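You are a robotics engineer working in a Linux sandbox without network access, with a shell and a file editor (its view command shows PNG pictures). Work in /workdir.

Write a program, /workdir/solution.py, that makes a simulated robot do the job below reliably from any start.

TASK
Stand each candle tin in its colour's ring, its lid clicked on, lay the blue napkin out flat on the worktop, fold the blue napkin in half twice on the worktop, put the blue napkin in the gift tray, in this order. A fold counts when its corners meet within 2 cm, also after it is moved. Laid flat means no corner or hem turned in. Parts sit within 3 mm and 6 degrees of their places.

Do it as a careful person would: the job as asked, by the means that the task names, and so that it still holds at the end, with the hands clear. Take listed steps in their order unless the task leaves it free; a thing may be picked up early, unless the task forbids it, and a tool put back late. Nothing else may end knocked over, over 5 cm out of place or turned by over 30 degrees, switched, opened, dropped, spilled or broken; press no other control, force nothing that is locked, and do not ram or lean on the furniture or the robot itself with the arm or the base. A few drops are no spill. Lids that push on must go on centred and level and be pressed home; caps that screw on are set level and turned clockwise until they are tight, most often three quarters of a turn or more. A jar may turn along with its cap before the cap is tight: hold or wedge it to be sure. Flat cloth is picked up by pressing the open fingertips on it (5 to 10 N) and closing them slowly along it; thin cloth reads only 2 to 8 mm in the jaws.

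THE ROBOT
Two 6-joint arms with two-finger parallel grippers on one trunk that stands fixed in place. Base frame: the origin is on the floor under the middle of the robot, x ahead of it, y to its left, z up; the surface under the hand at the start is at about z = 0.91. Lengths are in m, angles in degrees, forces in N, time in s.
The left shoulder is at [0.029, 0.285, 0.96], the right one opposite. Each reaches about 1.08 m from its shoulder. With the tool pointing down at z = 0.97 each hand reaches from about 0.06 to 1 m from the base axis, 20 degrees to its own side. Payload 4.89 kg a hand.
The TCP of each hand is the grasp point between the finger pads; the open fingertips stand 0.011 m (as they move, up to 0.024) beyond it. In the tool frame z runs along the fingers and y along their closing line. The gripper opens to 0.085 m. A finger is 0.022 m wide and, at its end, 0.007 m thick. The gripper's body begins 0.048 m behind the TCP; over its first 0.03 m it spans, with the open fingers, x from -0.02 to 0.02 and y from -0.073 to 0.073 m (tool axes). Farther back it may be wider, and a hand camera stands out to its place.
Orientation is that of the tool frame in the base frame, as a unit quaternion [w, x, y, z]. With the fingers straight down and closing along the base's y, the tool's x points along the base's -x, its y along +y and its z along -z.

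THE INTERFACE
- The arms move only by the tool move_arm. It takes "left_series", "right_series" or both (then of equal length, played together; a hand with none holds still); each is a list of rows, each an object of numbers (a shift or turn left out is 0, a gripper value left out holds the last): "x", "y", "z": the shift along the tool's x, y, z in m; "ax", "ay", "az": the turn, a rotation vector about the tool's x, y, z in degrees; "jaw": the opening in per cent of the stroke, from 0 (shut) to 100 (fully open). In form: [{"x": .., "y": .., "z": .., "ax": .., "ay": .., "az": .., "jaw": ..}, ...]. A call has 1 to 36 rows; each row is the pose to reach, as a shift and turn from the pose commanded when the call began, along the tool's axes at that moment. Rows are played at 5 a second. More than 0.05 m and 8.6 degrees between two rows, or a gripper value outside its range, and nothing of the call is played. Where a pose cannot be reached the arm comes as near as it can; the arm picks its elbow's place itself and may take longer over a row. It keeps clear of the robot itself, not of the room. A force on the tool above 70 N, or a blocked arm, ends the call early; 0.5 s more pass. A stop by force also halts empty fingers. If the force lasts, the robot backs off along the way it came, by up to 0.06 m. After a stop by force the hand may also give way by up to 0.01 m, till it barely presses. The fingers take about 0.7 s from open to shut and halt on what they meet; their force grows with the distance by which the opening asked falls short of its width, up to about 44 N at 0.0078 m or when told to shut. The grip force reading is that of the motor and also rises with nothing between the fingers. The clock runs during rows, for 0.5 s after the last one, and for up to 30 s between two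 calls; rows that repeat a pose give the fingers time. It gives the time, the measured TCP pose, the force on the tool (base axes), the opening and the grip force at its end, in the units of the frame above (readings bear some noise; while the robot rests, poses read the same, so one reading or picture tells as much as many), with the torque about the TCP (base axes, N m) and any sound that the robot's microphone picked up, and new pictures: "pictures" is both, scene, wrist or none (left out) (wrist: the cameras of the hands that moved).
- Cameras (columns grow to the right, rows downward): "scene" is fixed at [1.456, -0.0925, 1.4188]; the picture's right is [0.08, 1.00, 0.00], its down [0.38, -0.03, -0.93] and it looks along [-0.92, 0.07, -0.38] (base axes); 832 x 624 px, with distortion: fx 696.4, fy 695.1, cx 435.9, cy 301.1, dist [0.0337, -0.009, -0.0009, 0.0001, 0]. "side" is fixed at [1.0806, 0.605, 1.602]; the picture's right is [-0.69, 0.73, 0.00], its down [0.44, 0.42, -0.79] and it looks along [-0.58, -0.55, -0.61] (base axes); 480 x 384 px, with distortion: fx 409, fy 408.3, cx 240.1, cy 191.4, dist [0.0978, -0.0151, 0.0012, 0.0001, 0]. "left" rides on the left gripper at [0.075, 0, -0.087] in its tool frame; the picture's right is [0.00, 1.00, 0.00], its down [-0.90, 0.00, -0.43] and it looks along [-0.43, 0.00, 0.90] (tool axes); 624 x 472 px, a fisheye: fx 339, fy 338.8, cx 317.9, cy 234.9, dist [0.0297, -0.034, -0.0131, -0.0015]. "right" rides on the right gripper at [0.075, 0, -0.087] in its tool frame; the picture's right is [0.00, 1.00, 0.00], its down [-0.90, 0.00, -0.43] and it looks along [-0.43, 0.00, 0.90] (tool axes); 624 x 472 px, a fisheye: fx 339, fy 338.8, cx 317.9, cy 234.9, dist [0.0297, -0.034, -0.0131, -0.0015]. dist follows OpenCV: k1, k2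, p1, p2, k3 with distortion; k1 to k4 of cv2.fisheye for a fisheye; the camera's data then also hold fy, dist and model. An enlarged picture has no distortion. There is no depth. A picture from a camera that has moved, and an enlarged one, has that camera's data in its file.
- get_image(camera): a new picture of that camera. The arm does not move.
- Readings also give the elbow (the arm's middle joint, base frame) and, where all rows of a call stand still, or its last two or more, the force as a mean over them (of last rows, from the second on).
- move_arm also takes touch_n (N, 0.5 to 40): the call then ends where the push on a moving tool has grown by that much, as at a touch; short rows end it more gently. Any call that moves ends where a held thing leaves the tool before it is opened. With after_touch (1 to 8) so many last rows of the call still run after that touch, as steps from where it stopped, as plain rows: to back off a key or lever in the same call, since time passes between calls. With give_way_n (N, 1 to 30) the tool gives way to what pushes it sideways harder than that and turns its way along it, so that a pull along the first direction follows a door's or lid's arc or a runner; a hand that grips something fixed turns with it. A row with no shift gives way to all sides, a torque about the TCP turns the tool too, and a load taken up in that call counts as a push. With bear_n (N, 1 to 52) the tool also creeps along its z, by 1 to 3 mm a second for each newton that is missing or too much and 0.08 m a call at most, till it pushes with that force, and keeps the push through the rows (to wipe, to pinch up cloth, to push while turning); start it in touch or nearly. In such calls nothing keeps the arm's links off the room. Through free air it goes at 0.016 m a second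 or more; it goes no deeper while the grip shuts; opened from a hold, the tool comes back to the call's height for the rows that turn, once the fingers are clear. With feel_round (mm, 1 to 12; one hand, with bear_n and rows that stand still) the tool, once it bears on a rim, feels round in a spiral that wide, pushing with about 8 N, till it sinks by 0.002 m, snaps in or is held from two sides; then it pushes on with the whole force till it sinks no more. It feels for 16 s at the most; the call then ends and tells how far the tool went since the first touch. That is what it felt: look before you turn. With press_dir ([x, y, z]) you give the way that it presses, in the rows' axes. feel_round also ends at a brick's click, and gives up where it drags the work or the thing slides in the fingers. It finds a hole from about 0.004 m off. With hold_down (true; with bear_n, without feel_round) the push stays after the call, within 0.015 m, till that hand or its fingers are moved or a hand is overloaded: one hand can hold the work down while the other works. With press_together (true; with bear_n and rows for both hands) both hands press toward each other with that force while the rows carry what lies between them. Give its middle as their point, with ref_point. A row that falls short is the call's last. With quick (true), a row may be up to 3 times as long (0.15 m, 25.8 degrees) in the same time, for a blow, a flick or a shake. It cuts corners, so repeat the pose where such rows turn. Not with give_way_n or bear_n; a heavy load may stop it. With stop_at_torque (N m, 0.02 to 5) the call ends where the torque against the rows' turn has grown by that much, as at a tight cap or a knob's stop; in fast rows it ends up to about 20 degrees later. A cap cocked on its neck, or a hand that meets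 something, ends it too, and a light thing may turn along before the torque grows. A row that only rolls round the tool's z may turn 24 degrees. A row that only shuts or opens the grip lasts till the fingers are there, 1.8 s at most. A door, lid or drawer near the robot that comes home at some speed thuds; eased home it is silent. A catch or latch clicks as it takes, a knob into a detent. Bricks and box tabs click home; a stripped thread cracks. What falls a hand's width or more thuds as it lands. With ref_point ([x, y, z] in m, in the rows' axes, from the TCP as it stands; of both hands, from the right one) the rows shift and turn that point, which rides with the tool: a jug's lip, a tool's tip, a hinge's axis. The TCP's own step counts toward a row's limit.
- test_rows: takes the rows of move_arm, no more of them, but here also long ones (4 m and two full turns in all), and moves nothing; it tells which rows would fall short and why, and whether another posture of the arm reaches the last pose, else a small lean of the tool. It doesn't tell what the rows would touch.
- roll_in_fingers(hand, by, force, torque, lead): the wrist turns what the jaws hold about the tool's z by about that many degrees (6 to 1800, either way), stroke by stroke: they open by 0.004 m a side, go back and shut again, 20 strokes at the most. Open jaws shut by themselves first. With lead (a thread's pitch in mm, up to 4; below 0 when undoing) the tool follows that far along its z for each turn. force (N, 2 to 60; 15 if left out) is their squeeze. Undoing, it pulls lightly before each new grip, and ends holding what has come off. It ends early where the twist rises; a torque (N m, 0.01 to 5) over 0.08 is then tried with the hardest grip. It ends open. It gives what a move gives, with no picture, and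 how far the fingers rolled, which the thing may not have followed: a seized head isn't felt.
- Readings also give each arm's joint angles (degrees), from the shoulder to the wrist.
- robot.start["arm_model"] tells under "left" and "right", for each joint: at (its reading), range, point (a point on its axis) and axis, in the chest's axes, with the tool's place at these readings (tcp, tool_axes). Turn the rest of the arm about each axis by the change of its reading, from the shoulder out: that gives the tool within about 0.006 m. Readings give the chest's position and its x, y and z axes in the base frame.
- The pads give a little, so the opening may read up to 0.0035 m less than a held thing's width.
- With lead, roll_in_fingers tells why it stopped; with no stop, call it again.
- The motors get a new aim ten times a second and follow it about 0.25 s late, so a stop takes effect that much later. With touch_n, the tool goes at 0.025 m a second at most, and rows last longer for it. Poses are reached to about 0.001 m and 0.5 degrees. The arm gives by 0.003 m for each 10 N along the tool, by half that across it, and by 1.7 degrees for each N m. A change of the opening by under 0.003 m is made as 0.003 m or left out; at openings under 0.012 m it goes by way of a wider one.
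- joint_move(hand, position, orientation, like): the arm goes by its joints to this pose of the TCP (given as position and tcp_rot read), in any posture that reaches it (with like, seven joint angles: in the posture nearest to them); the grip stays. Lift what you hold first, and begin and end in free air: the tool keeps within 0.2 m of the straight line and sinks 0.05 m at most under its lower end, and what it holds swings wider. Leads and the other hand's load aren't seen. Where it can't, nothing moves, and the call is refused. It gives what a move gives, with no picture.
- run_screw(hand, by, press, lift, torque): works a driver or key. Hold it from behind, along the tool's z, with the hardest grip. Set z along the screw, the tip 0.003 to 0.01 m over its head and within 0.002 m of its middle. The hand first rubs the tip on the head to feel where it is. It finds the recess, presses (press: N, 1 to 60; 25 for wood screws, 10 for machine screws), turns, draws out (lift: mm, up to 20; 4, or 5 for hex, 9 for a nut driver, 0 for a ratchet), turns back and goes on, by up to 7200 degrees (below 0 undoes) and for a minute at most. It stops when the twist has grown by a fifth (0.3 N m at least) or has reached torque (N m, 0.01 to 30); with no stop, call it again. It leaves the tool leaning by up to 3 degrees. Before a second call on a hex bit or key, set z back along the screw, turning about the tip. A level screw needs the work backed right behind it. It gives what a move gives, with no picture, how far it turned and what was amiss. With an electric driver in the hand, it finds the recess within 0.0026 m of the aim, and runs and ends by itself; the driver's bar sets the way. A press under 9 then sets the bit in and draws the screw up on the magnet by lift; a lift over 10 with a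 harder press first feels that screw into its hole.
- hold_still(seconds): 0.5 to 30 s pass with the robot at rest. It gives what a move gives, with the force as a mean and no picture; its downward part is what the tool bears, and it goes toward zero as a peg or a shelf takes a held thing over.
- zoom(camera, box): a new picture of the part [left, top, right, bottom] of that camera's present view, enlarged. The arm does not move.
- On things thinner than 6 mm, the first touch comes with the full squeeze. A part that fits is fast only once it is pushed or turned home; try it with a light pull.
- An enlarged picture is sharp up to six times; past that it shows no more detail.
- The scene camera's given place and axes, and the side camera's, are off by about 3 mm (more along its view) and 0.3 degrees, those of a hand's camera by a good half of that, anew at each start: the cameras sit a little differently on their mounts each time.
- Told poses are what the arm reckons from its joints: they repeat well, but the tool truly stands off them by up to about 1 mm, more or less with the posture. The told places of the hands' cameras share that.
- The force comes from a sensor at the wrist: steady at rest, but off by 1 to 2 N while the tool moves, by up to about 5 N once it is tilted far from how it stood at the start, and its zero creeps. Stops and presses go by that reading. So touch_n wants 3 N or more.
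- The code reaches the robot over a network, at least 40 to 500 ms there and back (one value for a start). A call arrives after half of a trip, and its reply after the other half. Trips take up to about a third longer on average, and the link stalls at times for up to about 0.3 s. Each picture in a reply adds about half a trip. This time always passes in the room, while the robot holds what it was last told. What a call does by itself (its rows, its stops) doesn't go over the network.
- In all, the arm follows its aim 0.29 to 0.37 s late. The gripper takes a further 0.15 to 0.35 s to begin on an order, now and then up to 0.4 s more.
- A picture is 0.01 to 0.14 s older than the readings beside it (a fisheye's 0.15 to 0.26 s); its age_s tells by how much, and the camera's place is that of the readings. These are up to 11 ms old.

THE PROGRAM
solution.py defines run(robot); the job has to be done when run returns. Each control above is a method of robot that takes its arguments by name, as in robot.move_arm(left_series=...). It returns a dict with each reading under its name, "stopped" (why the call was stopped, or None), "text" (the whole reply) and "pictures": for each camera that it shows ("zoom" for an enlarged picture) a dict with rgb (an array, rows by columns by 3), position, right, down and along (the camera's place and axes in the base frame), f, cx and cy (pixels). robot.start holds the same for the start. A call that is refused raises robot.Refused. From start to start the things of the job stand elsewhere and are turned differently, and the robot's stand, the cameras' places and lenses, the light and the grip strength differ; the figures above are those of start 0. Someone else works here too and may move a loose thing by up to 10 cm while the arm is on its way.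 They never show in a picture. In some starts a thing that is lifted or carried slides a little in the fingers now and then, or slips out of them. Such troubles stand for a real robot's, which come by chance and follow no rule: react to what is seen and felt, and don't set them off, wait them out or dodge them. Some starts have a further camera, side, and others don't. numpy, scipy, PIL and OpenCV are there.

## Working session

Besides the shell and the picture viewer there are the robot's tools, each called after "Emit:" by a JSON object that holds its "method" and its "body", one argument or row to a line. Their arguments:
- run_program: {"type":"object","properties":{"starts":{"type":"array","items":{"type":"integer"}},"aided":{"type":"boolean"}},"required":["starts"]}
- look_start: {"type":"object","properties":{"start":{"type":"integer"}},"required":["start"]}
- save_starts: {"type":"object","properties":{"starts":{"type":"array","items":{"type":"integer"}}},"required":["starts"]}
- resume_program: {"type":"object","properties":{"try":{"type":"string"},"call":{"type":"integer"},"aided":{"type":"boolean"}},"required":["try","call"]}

Start 0 reads:
t: 0.0
left_position: [0.5325, 0.1744, 1.1544]
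left_tcp_rot: [0.0, 0.0, 1.0, 0.0]
left_contact_force: [0.0, 0.0, 0.0]
left_moment: [0.0, 0.0, 0.0]
left_width: 0.0853
left_finger_force: 0.0
left_joint angles: [12.9, 3.2, 0.0, 85.0, 88.2, 90.0, 12.9]
left_elbow: [0.0819, 0.4081, 1.384]
right_position: [0.4407, -0.1753, 1.241]
right_tcp_rot: [0.001, 0.0, 1.0, 0.0]
right_contact_force: [0.0, 0.0, 0.0]
right_moment: [0.0, 0.0, 0.0]
right_width: 0.0853
right_finger_force: 0.0
right_joint angles: [15.5, -6.3, 0.0, 81.5, 75.3, 90.0, 15.5]
right_elbow: [0.0129, -0.426, 1.382]
chest position: [0.0, 0.0001, 0.9601]
chest axes: [[1.0, 0.0, 0.0], [0.0, 1.0, 0.0], [0.0, 0.0, 1.0]]
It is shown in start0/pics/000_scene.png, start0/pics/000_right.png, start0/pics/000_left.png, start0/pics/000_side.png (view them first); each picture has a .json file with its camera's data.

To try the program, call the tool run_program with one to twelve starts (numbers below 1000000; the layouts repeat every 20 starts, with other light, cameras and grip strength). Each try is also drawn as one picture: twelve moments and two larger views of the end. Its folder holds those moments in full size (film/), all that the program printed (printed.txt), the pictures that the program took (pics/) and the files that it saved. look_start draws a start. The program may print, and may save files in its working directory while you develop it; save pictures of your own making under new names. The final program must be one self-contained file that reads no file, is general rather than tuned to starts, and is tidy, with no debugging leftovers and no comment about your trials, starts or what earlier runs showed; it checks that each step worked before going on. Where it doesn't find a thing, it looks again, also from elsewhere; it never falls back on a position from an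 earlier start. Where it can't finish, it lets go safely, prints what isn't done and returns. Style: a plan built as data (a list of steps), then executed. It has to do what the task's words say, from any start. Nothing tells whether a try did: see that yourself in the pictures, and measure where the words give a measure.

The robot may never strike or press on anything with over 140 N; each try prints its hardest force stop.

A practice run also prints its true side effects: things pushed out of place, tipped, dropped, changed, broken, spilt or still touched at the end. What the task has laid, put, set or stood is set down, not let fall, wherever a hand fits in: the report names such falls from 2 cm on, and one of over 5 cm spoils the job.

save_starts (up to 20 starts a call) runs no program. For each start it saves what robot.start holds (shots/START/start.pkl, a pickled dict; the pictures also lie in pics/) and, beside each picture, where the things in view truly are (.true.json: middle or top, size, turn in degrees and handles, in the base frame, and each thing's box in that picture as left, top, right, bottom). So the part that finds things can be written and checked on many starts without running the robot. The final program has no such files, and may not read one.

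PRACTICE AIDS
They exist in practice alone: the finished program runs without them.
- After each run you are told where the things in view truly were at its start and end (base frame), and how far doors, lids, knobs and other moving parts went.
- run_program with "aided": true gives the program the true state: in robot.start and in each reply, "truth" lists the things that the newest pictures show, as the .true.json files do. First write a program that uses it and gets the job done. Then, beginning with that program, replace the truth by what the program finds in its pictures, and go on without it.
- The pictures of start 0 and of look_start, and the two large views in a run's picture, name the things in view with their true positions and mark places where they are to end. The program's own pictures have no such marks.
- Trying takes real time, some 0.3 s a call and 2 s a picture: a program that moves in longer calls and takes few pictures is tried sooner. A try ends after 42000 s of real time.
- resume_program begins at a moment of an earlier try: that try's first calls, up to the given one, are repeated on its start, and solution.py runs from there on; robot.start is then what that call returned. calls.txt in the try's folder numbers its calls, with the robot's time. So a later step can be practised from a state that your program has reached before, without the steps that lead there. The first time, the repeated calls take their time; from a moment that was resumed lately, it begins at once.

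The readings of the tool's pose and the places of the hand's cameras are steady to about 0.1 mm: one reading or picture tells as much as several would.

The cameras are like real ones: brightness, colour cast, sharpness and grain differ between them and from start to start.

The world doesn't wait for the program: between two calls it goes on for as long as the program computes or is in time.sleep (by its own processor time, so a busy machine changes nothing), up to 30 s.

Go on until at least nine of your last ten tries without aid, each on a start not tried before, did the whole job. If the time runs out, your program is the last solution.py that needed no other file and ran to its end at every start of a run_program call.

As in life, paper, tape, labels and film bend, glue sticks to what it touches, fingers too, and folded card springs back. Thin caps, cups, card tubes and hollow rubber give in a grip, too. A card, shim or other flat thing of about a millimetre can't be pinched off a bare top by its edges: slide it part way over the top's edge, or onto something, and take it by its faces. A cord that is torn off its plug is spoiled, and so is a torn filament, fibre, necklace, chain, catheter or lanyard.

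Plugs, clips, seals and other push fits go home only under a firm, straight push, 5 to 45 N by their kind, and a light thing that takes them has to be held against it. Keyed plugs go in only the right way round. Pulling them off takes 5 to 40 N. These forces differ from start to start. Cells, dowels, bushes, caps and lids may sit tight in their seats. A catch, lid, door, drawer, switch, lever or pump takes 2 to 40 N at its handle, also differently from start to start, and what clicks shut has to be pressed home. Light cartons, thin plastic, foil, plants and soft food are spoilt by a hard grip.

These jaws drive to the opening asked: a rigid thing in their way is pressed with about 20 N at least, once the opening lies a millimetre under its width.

```bash
cd /workdir; ls -laR . | head -50; cat start0/pics/*.json; nproc; free -g; python3 -c "import cv2, scipy, numpy; print(cv2.__version__, scipy.__version__, numpy.__version__)"
```

```text
.:
total 16
drwxr-xr-x  4 agent agent 4096 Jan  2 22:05 .
drwxr-xr-x 22 root  root  4096 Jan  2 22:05 ..
drwxr-xr-x  2 agent agent 4096 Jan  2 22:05 pics
drwxr-xr-x  3 agent agent 4096 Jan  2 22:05 start0

./pics:
total 8
drwxr-xr-x 2 agent agent 4096 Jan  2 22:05 .
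drwxr-xr-x 4 agent agent 4096 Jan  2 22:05 ..

./start0:
total 12
drwxr-xr-x 3 agent agent 4096 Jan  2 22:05 .
drwxr-xr-x 4 agent agent 4096 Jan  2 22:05 ..
drwxr-xr-x 2 agent agent 4096 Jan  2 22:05 pics

./start0/pics:
total 2040
drwxr-xr-x 2 agent agent   4096 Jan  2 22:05 .
drwxr-xr-x 3 agent agent   4096 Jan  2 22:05 ..
-rw-r--r-- 1 agent agent    272 Jan  1  1970 000_left.json
-rw-r--r-- 1 agent agent 488145 Jan  1  1970 000_left.png
-rw-r--r-- 1 agent agent    271 Jan  1  1970 000_right.json
-rw-r--r-- 1 agent agent 448083 Jan  1  1970 000_right.png
-rw-r--r-- 1 agent agent    275 Jan  1  1970 000_scene.json
-rw-r--r-- 1 agent agent 784045 Jan  1  1970 000_scene.png
-rw-r--r-- 1 agent agent    273 Jan  1  1970 000_side.json
-rw-r--r-- 1 agent agent 333137 Jan  1  1970 000_side.png
{"position": [0.4575, 0.1742, 1.2418], "right": [-0.0006, 1.0, 0.0004], "down": [0.9026, 0.0003, 0.4306], "along": [0.4306, 0.0007, -0.9026], "f": 339.0, "cx": 317.9, "cy": 234.9, "fy": 338.8, "dist": [0.0297, -0.034, -0.0131, -0.0015], "model": "fisheye", "age_s": 0.246}{"position": [0.3644, -0.1747, 1.328], "right": [-0.0013, 1.0, 0.0008], "down": [0.9016, 0.0008, 0.4325], "along": [0.4325, 0.0013, -0.9016], "f": 339.0, "cx": 317.9, "cy": 234.9, "fy": 338.8, "dist": [0.0297, -0.034, -0.0131, -0.0015], "model": "fisheye", "age_s": 0.21}{"position": [1.456, -0.0925, 1.4188], "right": [0.0807, 0.9967, 0.0], "down": [0.3784, -0.0306, -0.9251], "along": [-0.9221, 0.0747, -0.3796], "f": 696.4, "cx": 435.9, "cy": 301.1, "fy": 695.1, "dist": [0.0337, -0.009, -0.0009, 0.0001, 0], "model": "radial", "age_s": 0.036}{"position": [1.0806, 0.605, 1.602], "right": [-0.6873, 0.7263, 0.0], "down": [0.4425, 0.4188, -0.7929], "along": [-0.5759, -0.545, -0.6093], "f": 409.0, "cx": 240.1, "cy": 191.4, "fy":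 408.3, "dist": [0.0978, -0.0151, 0.0012, 0.0001, 0], "model": "radial", "age_s": 0.021}2
               total        used        free      shared  buff/cache   available
Mem:               3           0           3           0           0           3
Swap:              0           0           0
4.12.0 1.16.1 2.3.5
```

View /workdir/start0/pics/000_scene.png

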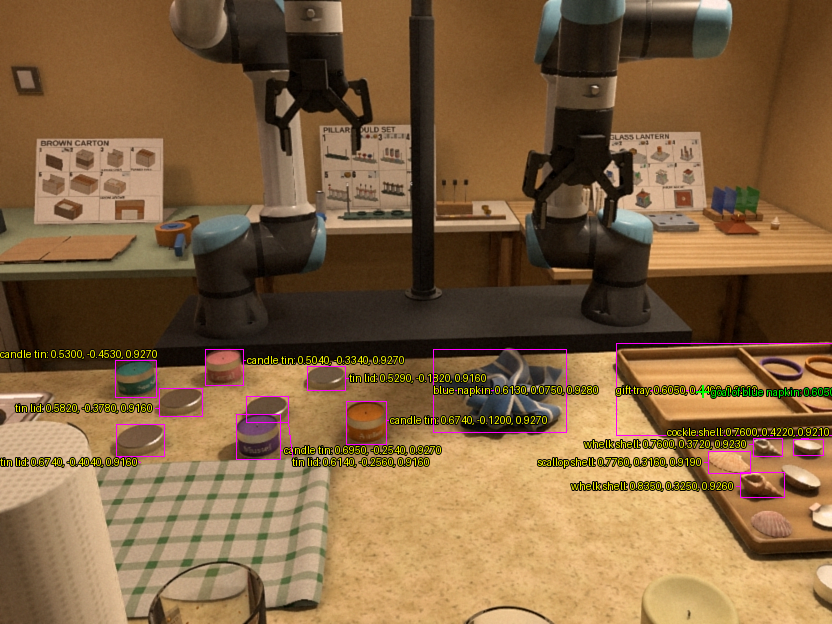

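View /workdir/start0/pics/000_right.png

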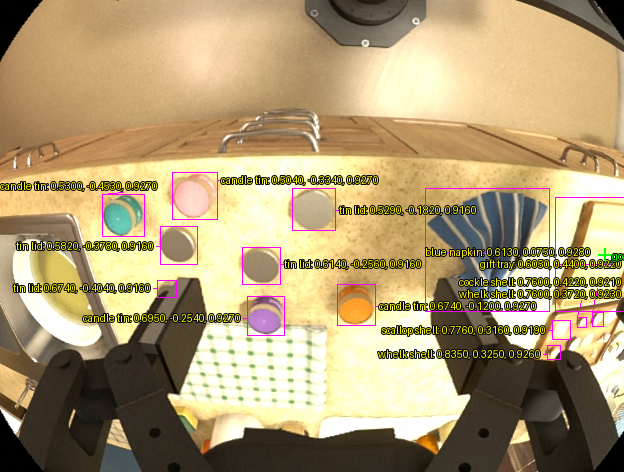

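View /workdir/start0/pics/000_left.png

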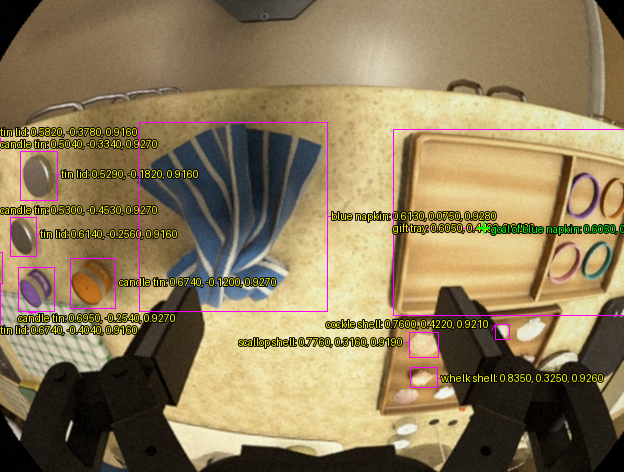

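View /workdir/start0/pics/000_side.png

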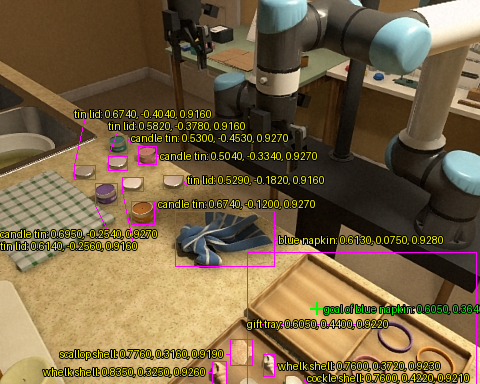

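Emit:
{"method": "save_starts", "body": {
  "starts": [0,1,2,3,4,5,6,7,8,9,10,11,12,13,14,15,16,17,18,19]
}}

```text
shots/0: start.pkl, pics/000_scene.true.json, pics/000_right.true.json, pics/000_left.true.json, pics/000_side.true.json
shots/1: start.pkl, pics/000_scene.true.json, pics/000_right.true.json, pics/000_left.true.json, pics/000_side.true.json
shots/2: start.pkl, pics/000_scene.true.json, pics/000_right.true.json, pics/000_left.true.json, pics/000_side.true.json
shots/3: start.pkl, pics/000_scene.true.json, pics/000_right.true.json, pics/000_left.true.json, pics/000_side.true.json
shots/4: start.pkl, pics/000_scene.true.json, pics/000_right.true.json, pics/000_left.true.json, pics/000_side.true.json
shots/5: start.pkl, pics/000_scene.true.json, pics/000_right.true.json, pics/000_left.true.json, pics/000_side.true.json
shots/6: start.pkl, pics/000_scene.true.json, pics/000_right.true.json, pics/000_left.true.json, pics/000_side.true.json
shots/7: start.pkl, pics/000_scene.true.json, pics/000_right.true.json, pics/000_left.true.json, pics/000_side.true.json
shots/8: start.pkl, pics/000_scene.true.json, pics/000_right.true.json, pics/000_left.true.json, pics/000_side.true.json
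shots/9: start.pkl, pics/000_scene.true.json, pics/000_right.true.json, pics/000_left.true.json, pics/000_side.true.json
shots/10: start.pkl, pics/000_scene.true.json, pics/000_right.true.json, pics/000_left.true.json, pics/000_side.true.json
shots/11: start.pkl, pics/000_scene.true.json, pics/000_right.true.json, pics/000_left.true.json, pics/000_side.true.json
shots/12: start.pkl, pics/000_scene.true.json, pics/000_right.true.json, pics/000_left.true.json, pics/000_side.true.json
shots/13: start.pkl, pics/000_scene.true.json, pics/000_right.true.json, pics/000_left.true.json, pics/000_side.true.json
shots/14: start.pkl, pics/000_scene.true.json, pics/000_right.true.json, pics/000_left.true.json, pics/000_side.true.json
shots/15: start.pkl, pics/000_scene.true.json, pics/000_right.true.json, pics/000_left.true.json, pics/000_side.true.json
shots/16: start.pkl, pics/000_scene.true.json, pics/000_right.true.json, pics/000_left.true.json, pics/000_side.true.json
shots/17: start.pkl, pics/000_scene.true.json, pics/000_right.true.json, pics/000_left.true.json, pics/000_side.true.json
shots/18: start.pkl, pics/000_scene.true.json, pics/000_right.true.json, pics/000_left.true.json, pics/000_side.true.json
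shots/19: start.pkl, pics/000_scene.true.json, pics/000_right.true.json, pics/000_left.true.json, pics/000_side.true.json
```

```bash
cd /workdir; ls -R shots/0; cat shots/0/pics/000_left.true.json; echo; cat shots/0/pics/000_scene.true.json; echo; python3 -c "
import pickle
s=pickle.load(open('shots/0/start.pkl','rb'))
for k,v in s.items():
    if k=='pictures':
        for c,p in v.items():
            print(c,{a:(b if a!='rgb' else b.shape) for a,b in p.items()})
    else: print(k,':',v)
"
```

```text
shots/0:
pics
start.pkl

shots/0/pics:
000_left.json
000_left.png
000_left.true.json
000_right.json
000_right.png
000_right.true.json
000_scene.json
000_scene.png
000_scene.true.json
000_side.json
000_side.png
000_side.true.json
{"time_s": 0.0, "things": [{"name": "candle tin", "centre": [0.53, -0.453, 0.927], "size": [0.05, 0.05, 0.034], "yaw": -87.0, "tilt": 0, "foot_top_z": [0.91, 0.944], "box": [-47, 176, -29, 214]}, {"name": "candle tin", "centre": [0.504, -0.334, 0.927], "size": [0.05, 0.05, 0.034], "yaw": 94.0, "tilt": 0, "foot_top_z": [0.91, 0.944], "box": [-35, 150, -4, 196]}, {"name": "candle tin", "centre": [0.674, -0.12, 0.927], "size": [0.05, 0.05, 0.034], "yaw": -10.0, "tilt": 0, "foot_top_z": [0.91, 0.944], "box": [70, 258, 115, 308]}, {"name": "candle tin", "centre": [0.695, -0.254, 0.927], "size": [0.05, 0.05, 0.034], "yaw": 95.0, "tilt": 0, "foot_top_z": [0.91, 0.944], "box": [18, 267, 54, 311]}, {"name": "tin lid", "centre": [0.529, -0.182, 0.916], "size": [0.056, 0.056, 0.012], "yaw": -97.0, "tilt": 0, "foot_top_z": [0.91, 0.922], "box": [20, 151, 57, 200]}, {"name": "tin lid", "centre": [0.582, -0.378, 0.916], "size": [0.056, 0.056, 0.012], "yaw": -171.0, "tilt": 0, "foot_top_z": [0.91, 0.922], "box": [-27, 201, -7, 236]}, {"name": "tin lid", "centre":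 [0.614, -0.256, 0.916], "size": [0.056, 0.056, 0.012], "yaw": -176.0, "tilt": 0, "foot_top_z": [0.91, 0.922], "box": [10, 217, 36, 256]}, {"name": "tin lid", "centre": [0.674, -0.404, 0.916], "size": [0.056, 0.056, 0.012], "yaw": 171.0, "tilt": 0, "foot_top_z": [0.91, 0.922], "box": [-18, 252, 2, 283]}, {"name": "blue napkin", "centre": [0.613, 0.075, 0.928], "corners": [[0.687, 0.114, 0.926], [0.521, 0.184, 0.911], [0.524, 0.01, 0.911], [0.671, 0.003, 0.911]], "top_z": 0.969, "own_corners": [[0.638, 0.116, 0.911], [0.683, 0.031, 0.911], [0.551, -0.025, 0.911], [0.521, 0.184, 0.911]], "lies_open": 0.3, "box": [139, 122, 327, 311]}, {"name": "worktop", "top": [0.85, 0.12, 0.91], "size": [1.24, 0.74], "yaw": -90.0}, {"name": "gift tray", "top": [0.605, 0.364, 0.914], "size": [0.186, 0.192], "yaw": -90.0}, {"name": "scallop shell", "centre": [0.776, 0.316, 0.919], "size": [0.048, 0.04, 0.009], "yaw": -134.0, "tilt": 0, "foot_top_z": [0.915, 0.924], "box": [409, 332, 438, 357]}, {"name": "gift tray", "centre": [0.605, 0.44, 0.922], "size": [0.352, 0.206, 0.024], "yaw": -90.0, "tilt": 0, "foot_top_z": [0.91, 0.934], "box": [393, 129, 642, 315]}, {"name": "whelk shell", "centre": [0.76, 0.372, 0.923], "size": [0.035, 0.017, 0.017], "yaw": 64.0, "tilt": 0, "foot_top_z": [0.915, 0.932]}, {"name": "whelk shell", "centre": [0.835, 0.325, 0.926], "size": [0.047, 0.023, 0.023], "yaw": 69.0, "tilt": 0, "foot_top_z": [0.915, 0.938], "box": [410, 367, 437, 387]}, {"name": "cockle shell", "centre": [0.76, 0.422, 0.921], "size": [0.032, 0.028, 0.012], "yaw": -74.0, "tilt": 8, "foot_top_z": [0.913, 0.929], "box": [495, 324, 509, 339]}]}
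{"time_s": 0.0, "things": [{"name": "candle tin", "centre": [0.53, -0.453, 0.927], "size": [0.05, 0.05, 0.034], "yaw": -87.0, "tilt": 0, "foot_top_z": [0.91, 0.944], "box": [115, 360, 156, 397]}, {"name": "candle tin", "centre": [0.504, -0.334, 0.927], "size": [0.05, 0.05, 0.034], "yaw": 94.0, "tilt": 0, "foot_top_z": [0.91, 0.944], "box": [205, 349, 243, 385]}, {"name": "candle tin", "centre": [0.674, -0.12, 0.927], "size": [0.05, 0.05, 0.034], "yaw": -10.0, "tilt": 0, "foot_top_z": [0.91, 0.944], "box": [346, 401, 386, 444]}, {"name": "candle tin", "centre": [0.695, -0.254, 0.927], "size": [0.05, 0.05, 0.034], "yaw": 95.0, "tilt": 0, "foot_top_z": [0.91, 0.944], "box": [236, 414, 280, 459]}, {"name": "tin lid", "centre": [0.529, -0.182, 0.916], "size": [0.056, 0.056, 0.012], "yaw": -97.0, "tilt": 0, "foot_top_z": [0.91, 0.922], "box": [307, 366, 345, 390]}, {"name": "tin lid", "centre": [0.582, -0.378, 0.916], "size": [0.056, 0.056, 0.012], "yaw": -171.0, "tilt": 0, "foot_top_z": [0.91, 0.922], "box": [159, 388, 202, 416]}, {"name": "tin lid", "centre": [0.614, -0.256, 0.916], "size": [0.056, 0.056, 0.012], "yaw": -176.0, "tilt": 0, "foot_top_z": [0.91, 0.922], "box": [246, 396, 288, 422]}, {"name": "tin lid", "centre": [0.674, -0.404, 0.916], "size": [0.056, 0.056, 0.012], "yaw": 171.0, "tilt": 0, "foot_top_z": [0.91, 0.922], "box": [116, 424, 164, 456]}, {"name": "blue napkin", "centre": [0.613, 0.075, 0.928], "corners": [[0.687, 0.114, 0.926], [0.521, 0.184, 0.911], [0.524, 0.01, 0.911], [0.671, 0.003, 0.911]], "top_z": 0.969, "own_corners": [[0.638, 0.116, 0.911], [0.683, 0.031, 0.911], [0.551, -0.025, 0.911], [0.521, 0.184, 0.911]], "lies_open": 0.3, "box": [433, 349, 566, 432]}, {"name": "worktop", "top": [0.85, 0.12, 0.91], "size": [1.24, 0.74], "yaw": -90.0}, {"name":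 "gift tray", "top": [0.605, 0.364, 0.914], "size": [0.186, 0.192], "yaw": -90.0}, {"name": "scallop shell", "centre": [0.776, 0.316, 0.919], "size": [0.048, 0.04, 0.009], "yaw": -134.0, "tilt": 0, "foot_top_z": [0.915, 0.924], "box": [708, 451, 750, 473]}, {"name": "gift tray", "centre": [0.605, 0.44, 0.922], "size": [0.352, 0.206, 0.024], "yaw": -90.0, "tilt": 0, "foot_top_z": [0.91, 0.934], "box": [616, 343, 875, 435]}, {"name": "whelk shell", "centre": [0.76, 0.372, 0.923], "size": [0.035, 0.017, 0.017], "yaw": 64.0, "tilt": 0, "foot_top_z": [0.915, 0.932], "box": [753, 438, 782, 456]}, {"name": "whelk shell", "centre": [0.835, 0.325, 0.926], "size": [0.047, 0.023, 0.023], "yaw": 69.0, "tilt": 0, "foot_top_z": [0.915, 0.938], "box": [740, 472, 784, 497]}, {"name": "cockle shell", "centre": [0.76, 0.422, 0.921], "size": [0.032, 0.028, 0.012], "yaw": -74.0, "tilt": 8, "foot_top_z": [0.913, 0.929], "box": [793, 439, 823, 455]}]}
stopped : None
text : t: 0.0
left_position: [0.5325, 0.1744, 1.1544]
left_tcp_rot: [0.0, 0.0, 1.0, 0.0]
left_contact_force: [0.0, 0.0, 0.0]
left_moment: [0.0, 0.0, 0.0]
left_width: 0.0853
left_finger_force: 0.0
left_joint angles: [12.9, 3.2, 0.0, 85.0, 88.2, 90.0, 12.9]
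left_elbow: [0.0819, 0.4081, 1.384]
right_position: [0.4407, -0.1753, 1.241]
right_tcp_rot: [0.001, 0.0, 1.0, 0.0]
right_contact_force: [0.0, 0.0, 0.0]
right_moment: [0.0, 0.0, 0.0]
right_width: 0.0853
right_finger_force: 0.0
right_joint angles: [15.5, -6.3, 0.0, 81.5, 75.3, 90.0, 15.5]
right_elbow: [0.0129, -0.426, 1.382]
chest position: [0.0, 0.0001, 0.9601]
chest axes: [[1.0, 0.0, 0.0], [0.0, 1.0, 0.0], [0.0, 0.0, 1.0]]
t : 0.0
left_position : [0.5325, 0.1744, 1.1544]
left_tcp_rot : [0.0, 0.0, 1.0, 0.0]
left_contact_force : [0.0, 0.0, 0.0]
left_moment : [0.0, 0.0, 0.0]
left_width : 0.0853
left_finger_force : 0.0
left_joint angles : [12.9, 3.2, 0.0, 85.0, 88.2, 90.0, 12.9]
left_elbow : [0.0819, 0.4081, 1.384]
right_position : [0.4407, -0.1753, 1.241]
right_tcp_rot : [0.001, 0.0, 1.0, 0.0]
right_contact_force : [0.0, 0.0, 0.0]
right_moment : [0.0, 0.0, 0.0]
right_width : 0.0853
right_finger_force : 0.0
right_joint angles : [15.5, -6.3, 0.0, 81.5, 75.3, 90.0, 15.5]
right_elbow : [0.0129, -0.426, 1.382]
chest position : [0.0, 0.0001, 0.9601]
chest axes : [[1.0, 0.0, 0.0], [0.0, 1.0, 0.0], [0.0, 0.0, 1.0]]
scene {'position': array([ 1.456 , -0.0925,  1.4188]), 'right': array([0.0807, 0.9967, 0.    ]), 'down': array([ 0.3784, -0.0306, -0.9251]), 'along': array([-0.9221,  0.0747, -0.3796]), 'f': 696.4, 'cx': 435.9, 'cy': 301.1, 'fy': 695.1, 'dist': array([ 0.0337, -0.009 , -0.0009,  0.0001,  0.    ]), 'model': 'radial', 'age_s': 0.036, 'rgb': (624, 832, 3)}
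right {'position': array([ 0.3644, -0.1747,  1.328 ]), 'right': array([-1.3e-03,  1.0e+00,  8.0e-04]), 'down': array([9.016e-01, 8.000e-04, 4.325e-01]), 'along': array([ 0.4325,  0.0013, -0.9016]), 'f': 339.0, 'cx': 317.9, 'cy': 234.9, 'fy': 338.8, 'dist': array([ 0.0297, -0.034 , -0.0131, -0.0015]), 'model': 'fisheye', 'age_s': 0.21, 'rgb': (472, 624, 3)}
left {'position': array([0.4575, 0.1742, 1.2418]), 'right': array([-6.e-04,  1.e+00,  4.e-04]), 'down': array([9.026e-01, 3.000e-04, 4.306e-01]), 'along': array([ 4.306e-01,  7.000e-04, -9.026e-01]), 'f': 339.0, 'cx': 317.9, 'cy': 234.9, 'fy': 338.8, 'dist': array([ 0.0297, -0.034 , -0.0131, -0.0015]), 'model': 'fisheye', 'age_s': 0.246, 'rgb': (472, 624, 3)}
side {'position': array([1.0806, 0.605 , 1.602 ]), 'right': array([-0.6873,  0.7263,  0.    ]), 'down': array([ 0.4425,  0.4188, -0.7929]), 'along': array([-0.5759, -0.545 , -0.6093]), 'f': 409.0, 'cx': 240.1, 'cy': 191.4, 'fy': 408.3, 'dist': array([ 0.0978, -0.0151,  0.0012,  0.0001,  0.    ]), 'model': 'radial', 'age_s': 0.021, 'rgb': (384, 480, 3)}
arm_model : {'left': {'at': [12.89, 3.2, 0.0, 85.03, 88.22, 90.01, 12.88], 'range': [[-170.0, 170.0], [-95.0, 112.0], [0.0, 0.0], [2.0, 164.0], [-66.0, 273.0], [-170.0, 170.0], [-175.0, 175.0]], 'point': [[0.06, 0.42, 0.0], [0.0292, 0.2855, 0.0], [0.0292, 0.2855, 0.0], [0.0816, 0.4079, 0.4243], [0.4635, 0.3205, 0.4364], [0.4352, 0.1967, 0.4364], [0.5327, 0.1744, 0.3364]], 'axis': [[0.0, 0.0, -1.0], [0.2231, 0.9748, 0.0], [0.0, 0.0, 0.0], [0.2231, 0.9748, 0.0], [-0.2231, -0.9748, 0.0], [0.9748, -0.2231, -0.0002], [0.0002, -0.0002, 1.0]], 'slides': [False, False, False, False, False, False, False], 'tcp': [0.5326, 0.1744, 0.1943], 'tool_axes': [[-1.0, 0.0002, 0.0002], [0.0002, 1.0, 0.0002], [-0.0002, 0.0002, -1.0]]},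 'right': {'at': [15.53, -6.34, 0.0, 81.51, 75.27, 90.01, 15.5], 'range': [[-170.0, 170.0], [-95.0, 112.0], [0.0, 0.0], [2.0, 164.0], [-66.0, 273.0], [-170.0, 170.0], [-175.0, 175.0]], 'point': [[0.06, -0.42, 0.0], [0.0231, -0.287, 0.0], [0.0231, -0.287, 0.0], [0.0129, -0.4258, 0.4224], [0.378, -0.3244, 0.5228], [0.344, -0.202, 0.5228], [0.4405, -0.1752, 0.423]], 'axis': [[0.0, 0.0, 1.0], [-0.2677, 0.9635, 0.0], [0.0, 0.0, 0.0], [-0.2677, 0.9635, 0.0], [0.2677, -0.9635, 0.0], [-0.9635, -0.2677, -0.0019], [0.0018, 0.0003, -1.0]], 'slides': [False, False, False, False, False, False, False], 'tcp': [0.4408, -0.1752, 0.2809], 'tool_axes': [[-1.0, -0.0004, -0.0018], [-0.0004, 1.0, 0.0003], [0.0018, 0.0003, -1.0]]}}
```

```bash
cd /workdir; mkdir -p v; python3 -c "
import pickle,cv2,numpy as np
for cam in ['scene','left','right']:
  for g in range(2):
    ims=[]
    for i in range(g*10,g*10+10):
        s=pickle.load(open(f'shots/{i}/start.pkl','rb'))
        im=s['pictures'][cam]['rgb'][:,:,::-1].copy()
        if cam=='scene': im=im[250:]
        im=cv2.resize(im,(624,int(im.shape[0]*624/im.shape[1])),interpolation=cv2.INTER_AREA)
        if cam!='scene': im=im[60:400]
        cv2.putText(im,str(i),(5,25),0,1,(0,0,255),2)
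        ims.append(im)
    ims+= [ims[0]*0]*2
    cv2.imwrite(f'v/{cam}{g}.jpg',np.vstack([np.hstack(ims[r*3:r*3+3]) for r in range(4)]))
"
```

```text
(no output)
```

View /workdir/v/scene0.jpg

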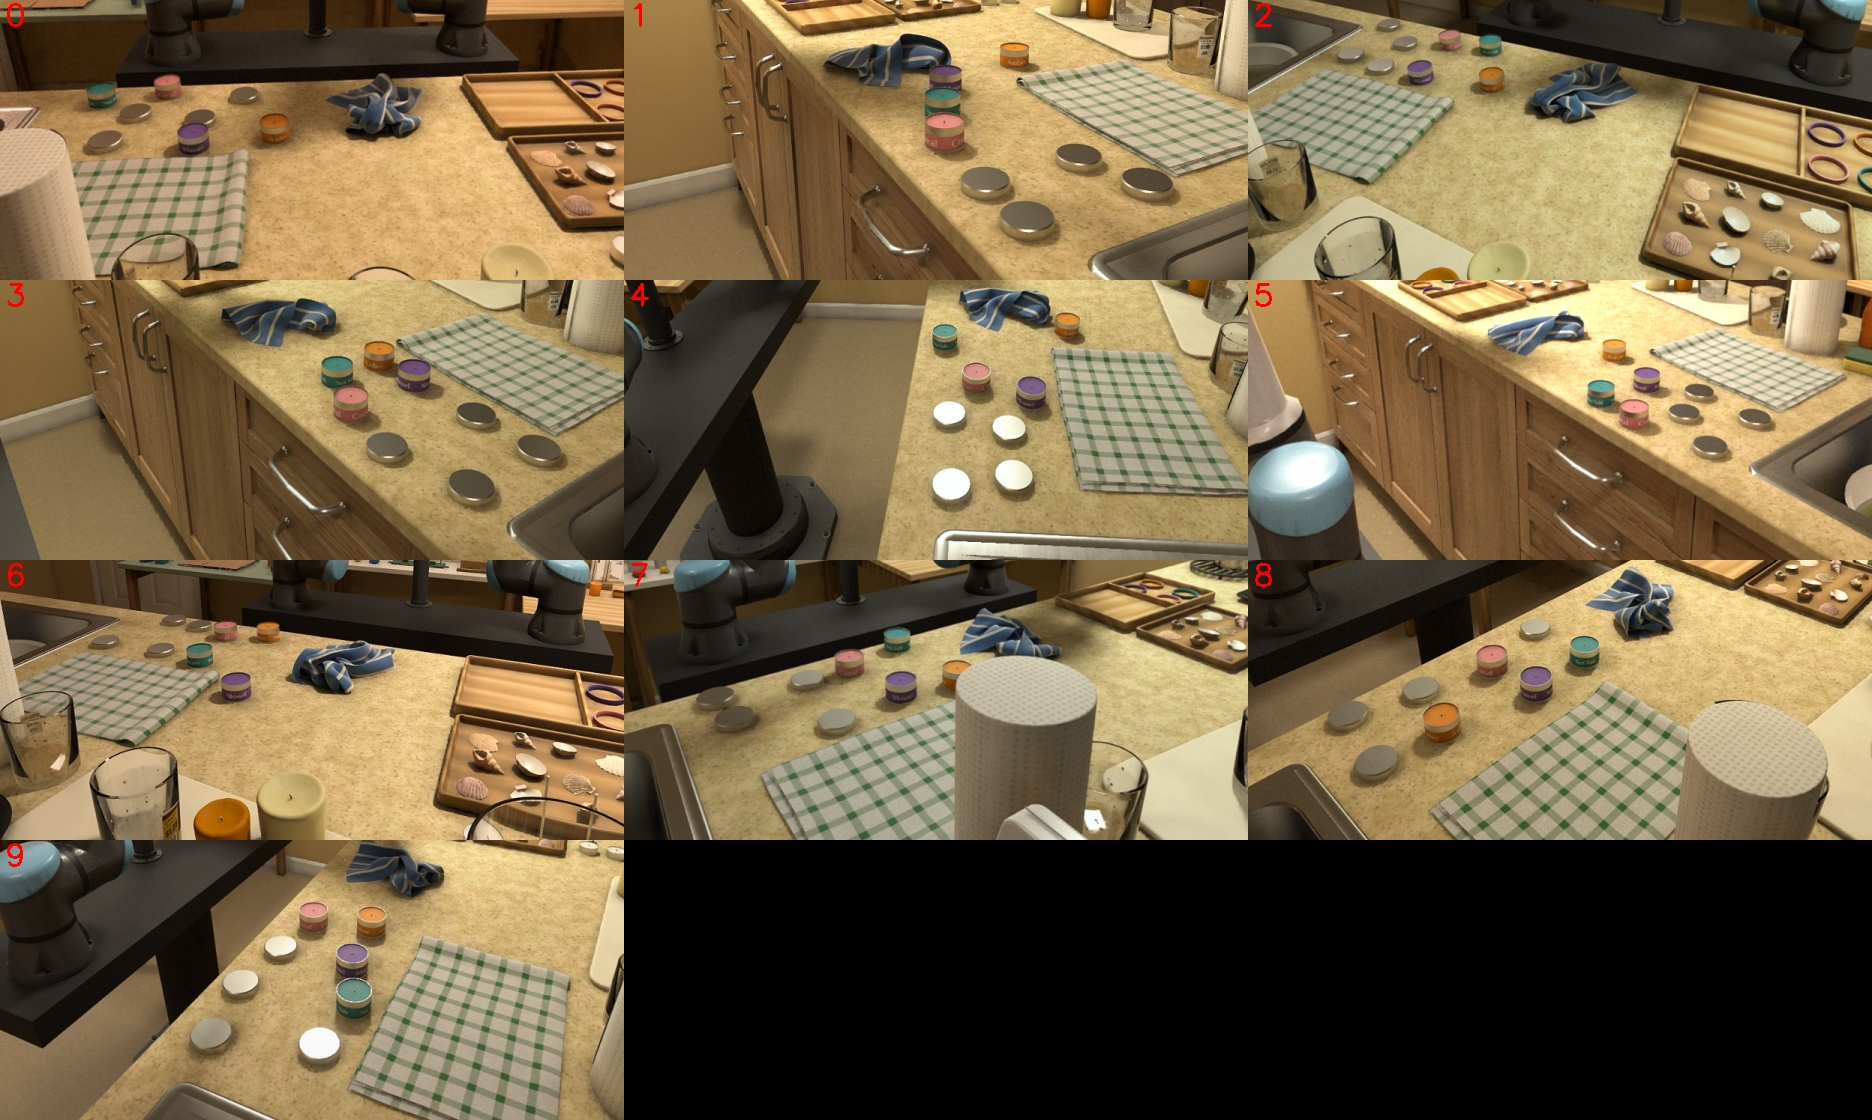

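View /workdir/v/scene1.jpg

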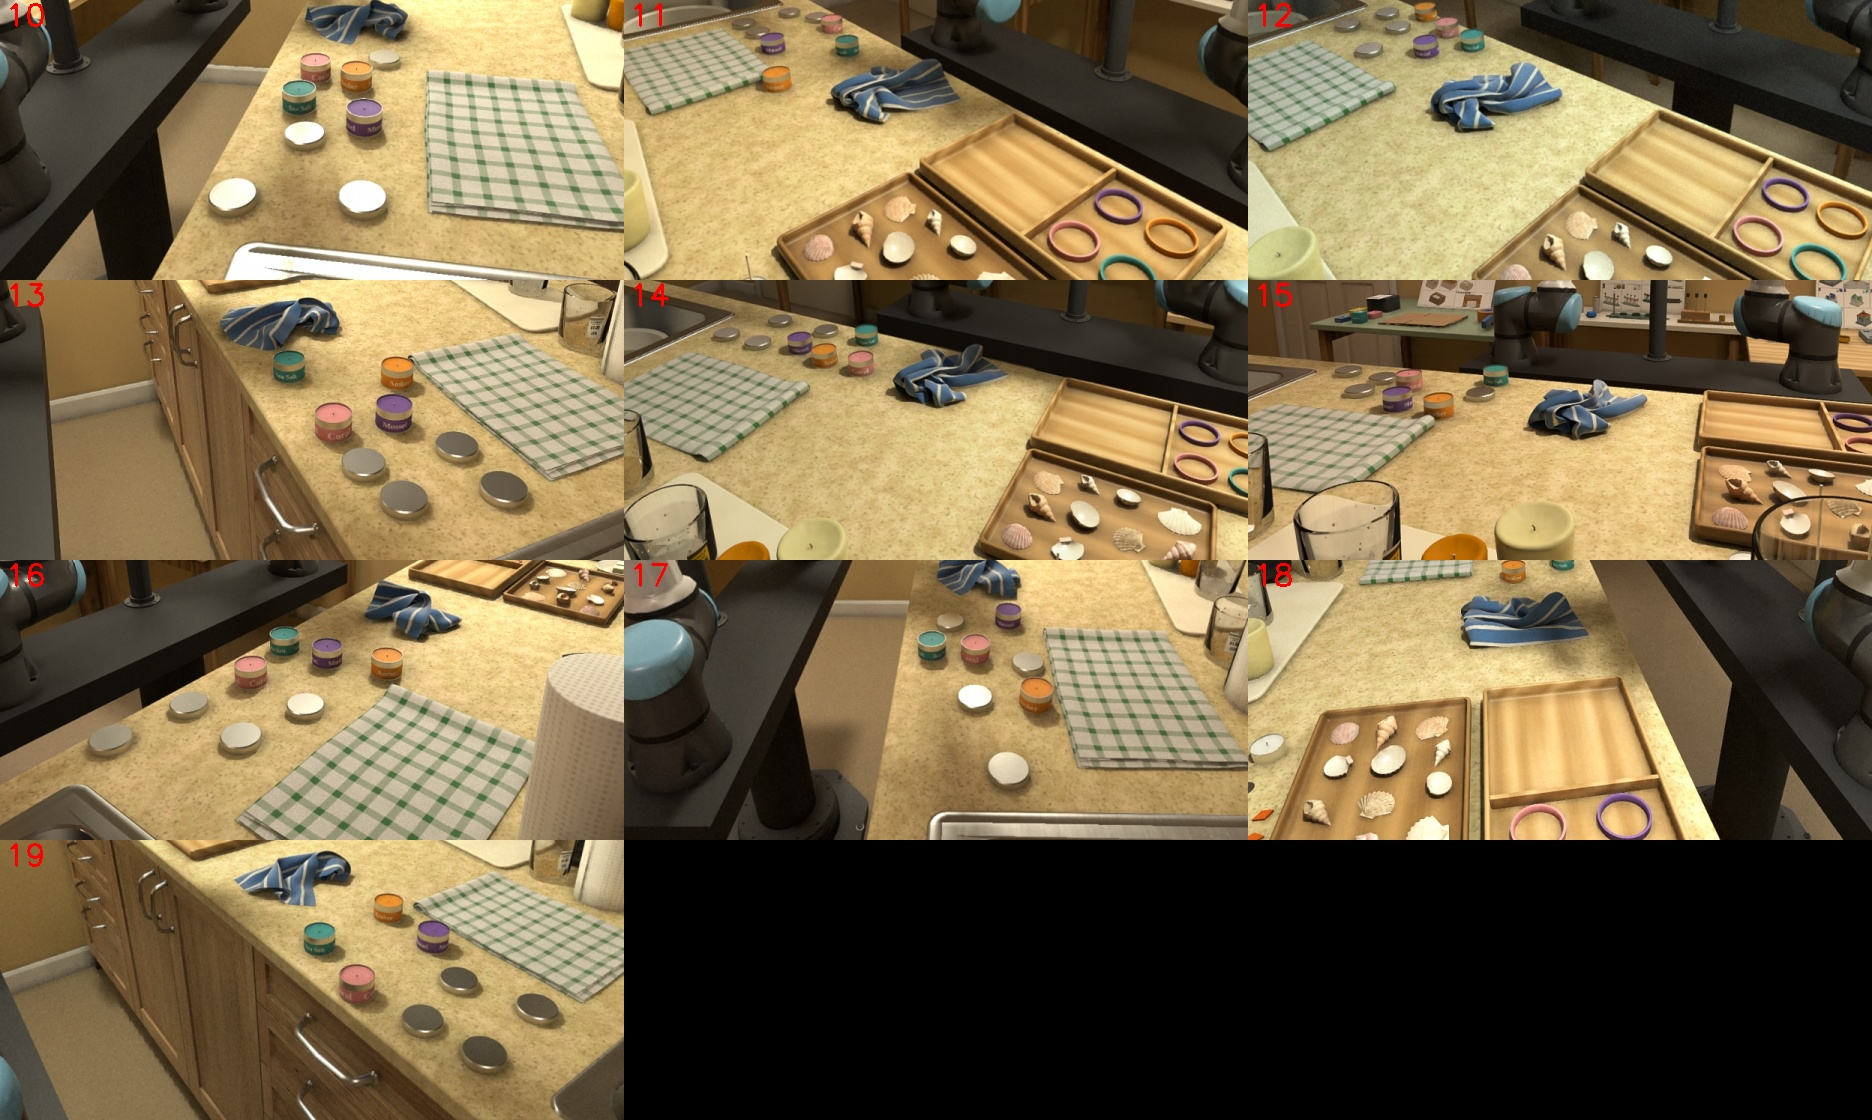

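```bash
cd /workdir; cat > truth.py <<'E'
import json,glob,pickle,numpy as np
def things(i):
    out={}
    for f in sorted(glob.glob(f'/workdir/shots/{i}/pics/*.true.json')):
        for t in json.load(open(f))['things']:
            t.pop('box',None)
            out[(t['name'],tuple(t.get('centre',t.get('top'))))]=t
    return list(out.values())
def start(i): return pickle.load(open(f'/workdir/shots/{i}/start.pkl','rb'))
E
python3 -c "
from truth import *
for i in range(20):
    T=things(i); s=start(i)
    tins=np.array([t['centre'] for t in T if t['name']=='candle tin']); lids=np.array([t['centre'] for t in T if t['name']=='tin lid'])
    a=np.vstack([tins,lids])
    d=np.linalg.norm(a[:,None,:2]-a[None,:,:2],axis=2)+np.eye(len(a))
    print(i,len(tins),len(lids),a.min(0)[:2],a.max(0)[:2],'mind %.3f'%d.min(),{tuple(t['size']) for t in T if t['name'] in('candle tin','tin lid')}, 'side' in s['pictures'])
    for t in T:
        if t['name'] in('gift tray','worktop'): print('   ',t['name'][:4],t.get('centre',t.get('top')),t['size'],t['yaw'],end='')
    print()
    for t in T:
        if 'napkin' in t['name']: print('   ',t['name'],t['centre'],t['top_z'],t['lies_open'])
"
```

```text
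0 4 4 [ 0.504 -0.453] [ 0.695 -0.12 ] mind 0.081 {(0.056, 0.056, 0.012), (0.05, 0.05, 0.034)} True
    work [0.85, 0.12, 0.91] [1.24, 0.74] -90.0    gift [0.605, 0.364, 0.914] [0.186, 0.192] -90.0    gift [0.605, 0.44, 0.922] [0.352, 0.206, 0.024] -90.0
    blue napkin [0.613, 0.075, 0.928] 0.969 0.3
1 4 4 [ 0.571 -0.494] [ 0.832 -0.077] mind 0.082 {(0.056, 0.056, 0.012), (0.05, 0.05, 0.034)} True
    work [0.9, 0.12, 0.91] [1.24, 0.74] -90.0    gift [0.655, 0.364, 0.914] [0.186, 0.192] -90.0    gift [0.655, 0.44, 0.922] [0.352, 0.206, 0.024] -90.0
    blue napkin [0.651, 0.013, 0.926] 0.968 0.29
2 4 4 [ 0.462 -0.605] [ 0.63  -0.226] mind 0.097 {(0.056, 0.056, 0.012), (0.05, 0.05, 0.034)} True
    work [0.8, 0.02, 0.91] [1.24, 0.74] -90.0    gift [0.555, 0.264, 0.914] [0.186, 0.192] -90.0    gift [0.555, 0.34, 0.922] [0.352, 0.206, 0.024] -90.0
    blue napkin [0.568, -0.054, 0.927] 0.973 0.3
3 4 4 [ 0.567 -0.453] [ 0.725 -0.15 ] mind 0.081 {(0.056, 0.056, 0.012), (0.05, 0.05, 0.034)} True
    work [0.9, 0.17, 0.91] [1.24, 0.74] -90.0    gift [0.655, 0.414, 0.914] [0.186, 0.192] -90.0    gift [0.655, 0.49, 0.922] [0.352, 0.206, 0.024] -90.0
    blue napkin [0.674, 0.08, 0.924] 0.96 0.31
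4 4 4 [ 0.617 -0.498] [ 0.87  -0.085] mind 0.088 {(0.056, 0.056, 0.012), (0.05, 0.05, 0.034)} True
    work [0.95, 0.12, 0.91] [1.24, 0.74] -90.0    gift [0.705, 0.364, 0.914] [0.186, 0.192] -90.0    gift [0.705, 0.44, 0.922] [0.352, 0.206, 0.024] -90.0
    blue napkin [0.761, 0.003, 0.927] 0.969 0.29
5 4 4 [ 0.597 -0.595] [ 0.765 -0.227] mind 0.091 {(0.056, 0.056, 0.012), (0.05, 0.05, 0.034)} True
    work [0.95, 0.02, 0.91] [1.24, 0.74] -90.0    gift [0.705, 0.264, 0.914] [0.186, 0.192] -90.0    gift [0.705, 0.34, 0.922] [0.352, 0.206, 0.024] -90.0
    blue napkin [0.721, -0.024, 0.924] 0.962 0.33
6 4 4 [ 0.607 -0.533] [ 0.874 -0.149] mind 0.082 {(0.056, 0.056, 0.012), (0.05, 0.05, 0.034)} True
    work [0.95, 0.07, 0.91] [1.24, 0.74] -90.0    gift [0.705, 0.314, 0.914] [0.186, 0.192] -90.0
    blue napkin [0.716, -0.011, 0.928] 0.96 0.29
7 4 4 [ 0.502 -0.497] [ 0.683 -0.153] mind 0.076 {(0.056, 0.056, 0.012), (0.05, 0.05, 0.034)} True
    work [0.85, 0.12, 0.91] [1.24, 0.74] -90.0    gift [0.605, 0.364, 0.914] [0.186, 0.192] -90.0    gift [0.605, 0.44, 0.922] [0.352, 0.206, 0.024] -90.0
    blue napkin [0.624, 0.022, 0.924] 0.957 0.33
8 4 4 [ 0.602 -0.548] [ 0.758 -0.183] mind 0.097 {(0.056, 0.056, 0.012), (0.05, 0.05, 0.034)} True
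    work [0.95, 0.07, 0.91] [1.24, 0.74] -90.0    gift [0.705, 0.314, 0.914] [0.186, 0.192] -90.0
    blue napkin [0.727, 0.007, 0.928] 0.966 0.31
9 4 4 [ 0.511 -0.543] [ 0.682 -0.218] mind 0.085 {(0.056, 0.056, 0.012), (0.05, 0.05, 0.034)} True
    work [0.85, 0.07, 0.91] [1.24, 0.74] -90.0    gift [0.605, 0.314, 0.914] [0.186, 0.192] -90.0    gift [0.605, 0.39, 0.922] [0.352, 0.206, 0.024] -90.0
    blue napkin [0.621, -0.003, 0.927] 0.968 0.32
10 4 4 [ 0.456 -0.504] [ 0.607 -0.117] mind 0.073 {(0.056, 0.056, 0.012), (0.05, 0.05, 0.034)} True
    work [0.8, 0.12, 0.91] [1.24, 0.74] -90.0    gift [0.555, 0.364, 0.914] [0.186, 0.192] -90.0    gift [0.555, 0.44, 0.922] [0.352, 0.206, 0.024] -90.0
    blue napkin [0.56, 0.049, 0.928] 0.966 0.31
11 4 4 [ 0.422 -0.627] [ 0.65  -0.268] mind 0.078 {(0.056, 0.056, 0.012), (0.05, 0.05, 0.034)} True
    work [0.75, -0.03, 0.91] [1.24, 0.74] -90.0    gift [0.505, 0.214, 0.914] [0.186, 0.192] -90.0    gift [0.505, 0.29, 0.922] [0.352, 0.206, 0.024] -90.0
    blue napkin [0.518, -0.104, 0.927] 0.962 0.35
12 4 4 [ 0.541 -0.585] [ 0.725 -0.284] mind 0.080 {(0.056, 0.056, 0.012), (0.05, 0.05, 0.034)} True
    work [0.9, 0.02, 0.91] [1.24, 0.74] -90.0    gift [0.655, 0.264, 0.914] [0.186, 0.192] -90.0
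    blue napkin [0.707, -0.093, 0.929] 0.97 0.29
13 4 4 [ 0.53  -0.585] [ 0.678 -0.224] mind 0.077 {(0.056, 0.056, 0.012), (0.05, 0.05, 0.034)} True
    work [0.85, 0.02, 0.91] [1.24, 0.74] -90.0    gift [0.605, 0.264, 0.914] [0.186, 0.192] -90.0    gift [0.605, 0.34, 0.922] [0.352, 0.206, 0.024] -90.0
    blue napkin [0.601, -0.052, 0.928] 0.969 0.32
14 4 4 [ 0.517 -0.631] [ 0.637 -0.266] mind 0.086 {(0.056, 0.056, 0.012), (0.05, 0.05, 0.034)} True
    work [0.85, -0.03, 0.91] [1.24, 0.74] -90.0    gift [0.605, 0.214, 0.914] [0.186, 0.192] -90.0    gift [0.605, 0.29, 0.922] [0.352, 0.206, 0.024] -90.0
    blue napkin [0.594, -0.102, 0.928] 0.971 0.3
15 4 4 [ 0.56  -0.586] [ 0.74  -0.246] mind 0.076 {(0.056, 0.056, 0.012), (0.05, 0.05, 0.034)} True
    work [0.9, 0.02, 0.91] [1.24, 0.74] -90.0    gift [0.655, 0.264, 0.914] [0.186, 0.192] -90.0
    blue napkin [0.684, -0.038, 0.928] 0.965 0.3
16 4 4 [ 0.502 -0.449] [ 0.691 -0.073] mind 0.085 {(0.056, 0.056, 0.012), (0.05, 0.05, 0.034)} True
    work [0.85, 0.17, 0.91] [1.24, 0.74] -90.0    gift [0.605, 0.414, 0.914] [0.186, 0.192] -90.0    gift [0.605, 0.49, 0.922] [0.352, 0.206, 0.024] -90.0
    blue napkin [0.621, 0.135, 0.927] 0.972 0.3
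17 4 4 [ 0.469 -0.553] [ 0.637 -0.178] mind 0.079 {(0.056, 0.056, 0.012), (0.05, 0.05, 0.034)} True
    work [0.8, 0.07, 0.91] [1.24, 0.74] -90.0    gift [0.555, 0.314, 0.914] [0.186, 0.192] -90.0    gift [0.555, 0.39, 0.922] [0.352, 0.206, 0.024] -90.0
    blue napkin [0.576, 0.012, 0.927] 0.964 0.32
18 4 4 [ 0.475 -0.45 ] [ 0.637 -0.089] mind 0.090 {(0.056, 0.056, 0.012), (0.05, 0.05, 0.034)} True
    work [0.8, 0.17, 0.91] [1.24, 0.74] -90.0    gift [0.555, 0.414, 0.914] [0.186, 0.192] -90.0    gift [0.555, 0.49, 0.922] [0.352, 0.206, 0.024] -90.0
    blue napkin [0.61, 0.111, 0.928] 0.967 0.32
19 4 4 [ 0.541 -0.625] [ 0.724 -0.304] mind 0.089 {(0.056, 0.056, 0.012), (0.05, 0.05, 0.034)} True
    work [0.9, -0.03, 0.91] [1.24, 0.74] -90.0    gift [0.655, 0.214, 0.914] [0.186, 0.192] -90.0    gift [0.655, 0.29, 0.922] [0.352, 0.206, 0.024] -90.0
    blue napkin [0.697, -0.095, 0.927] 0.964 0.3
```

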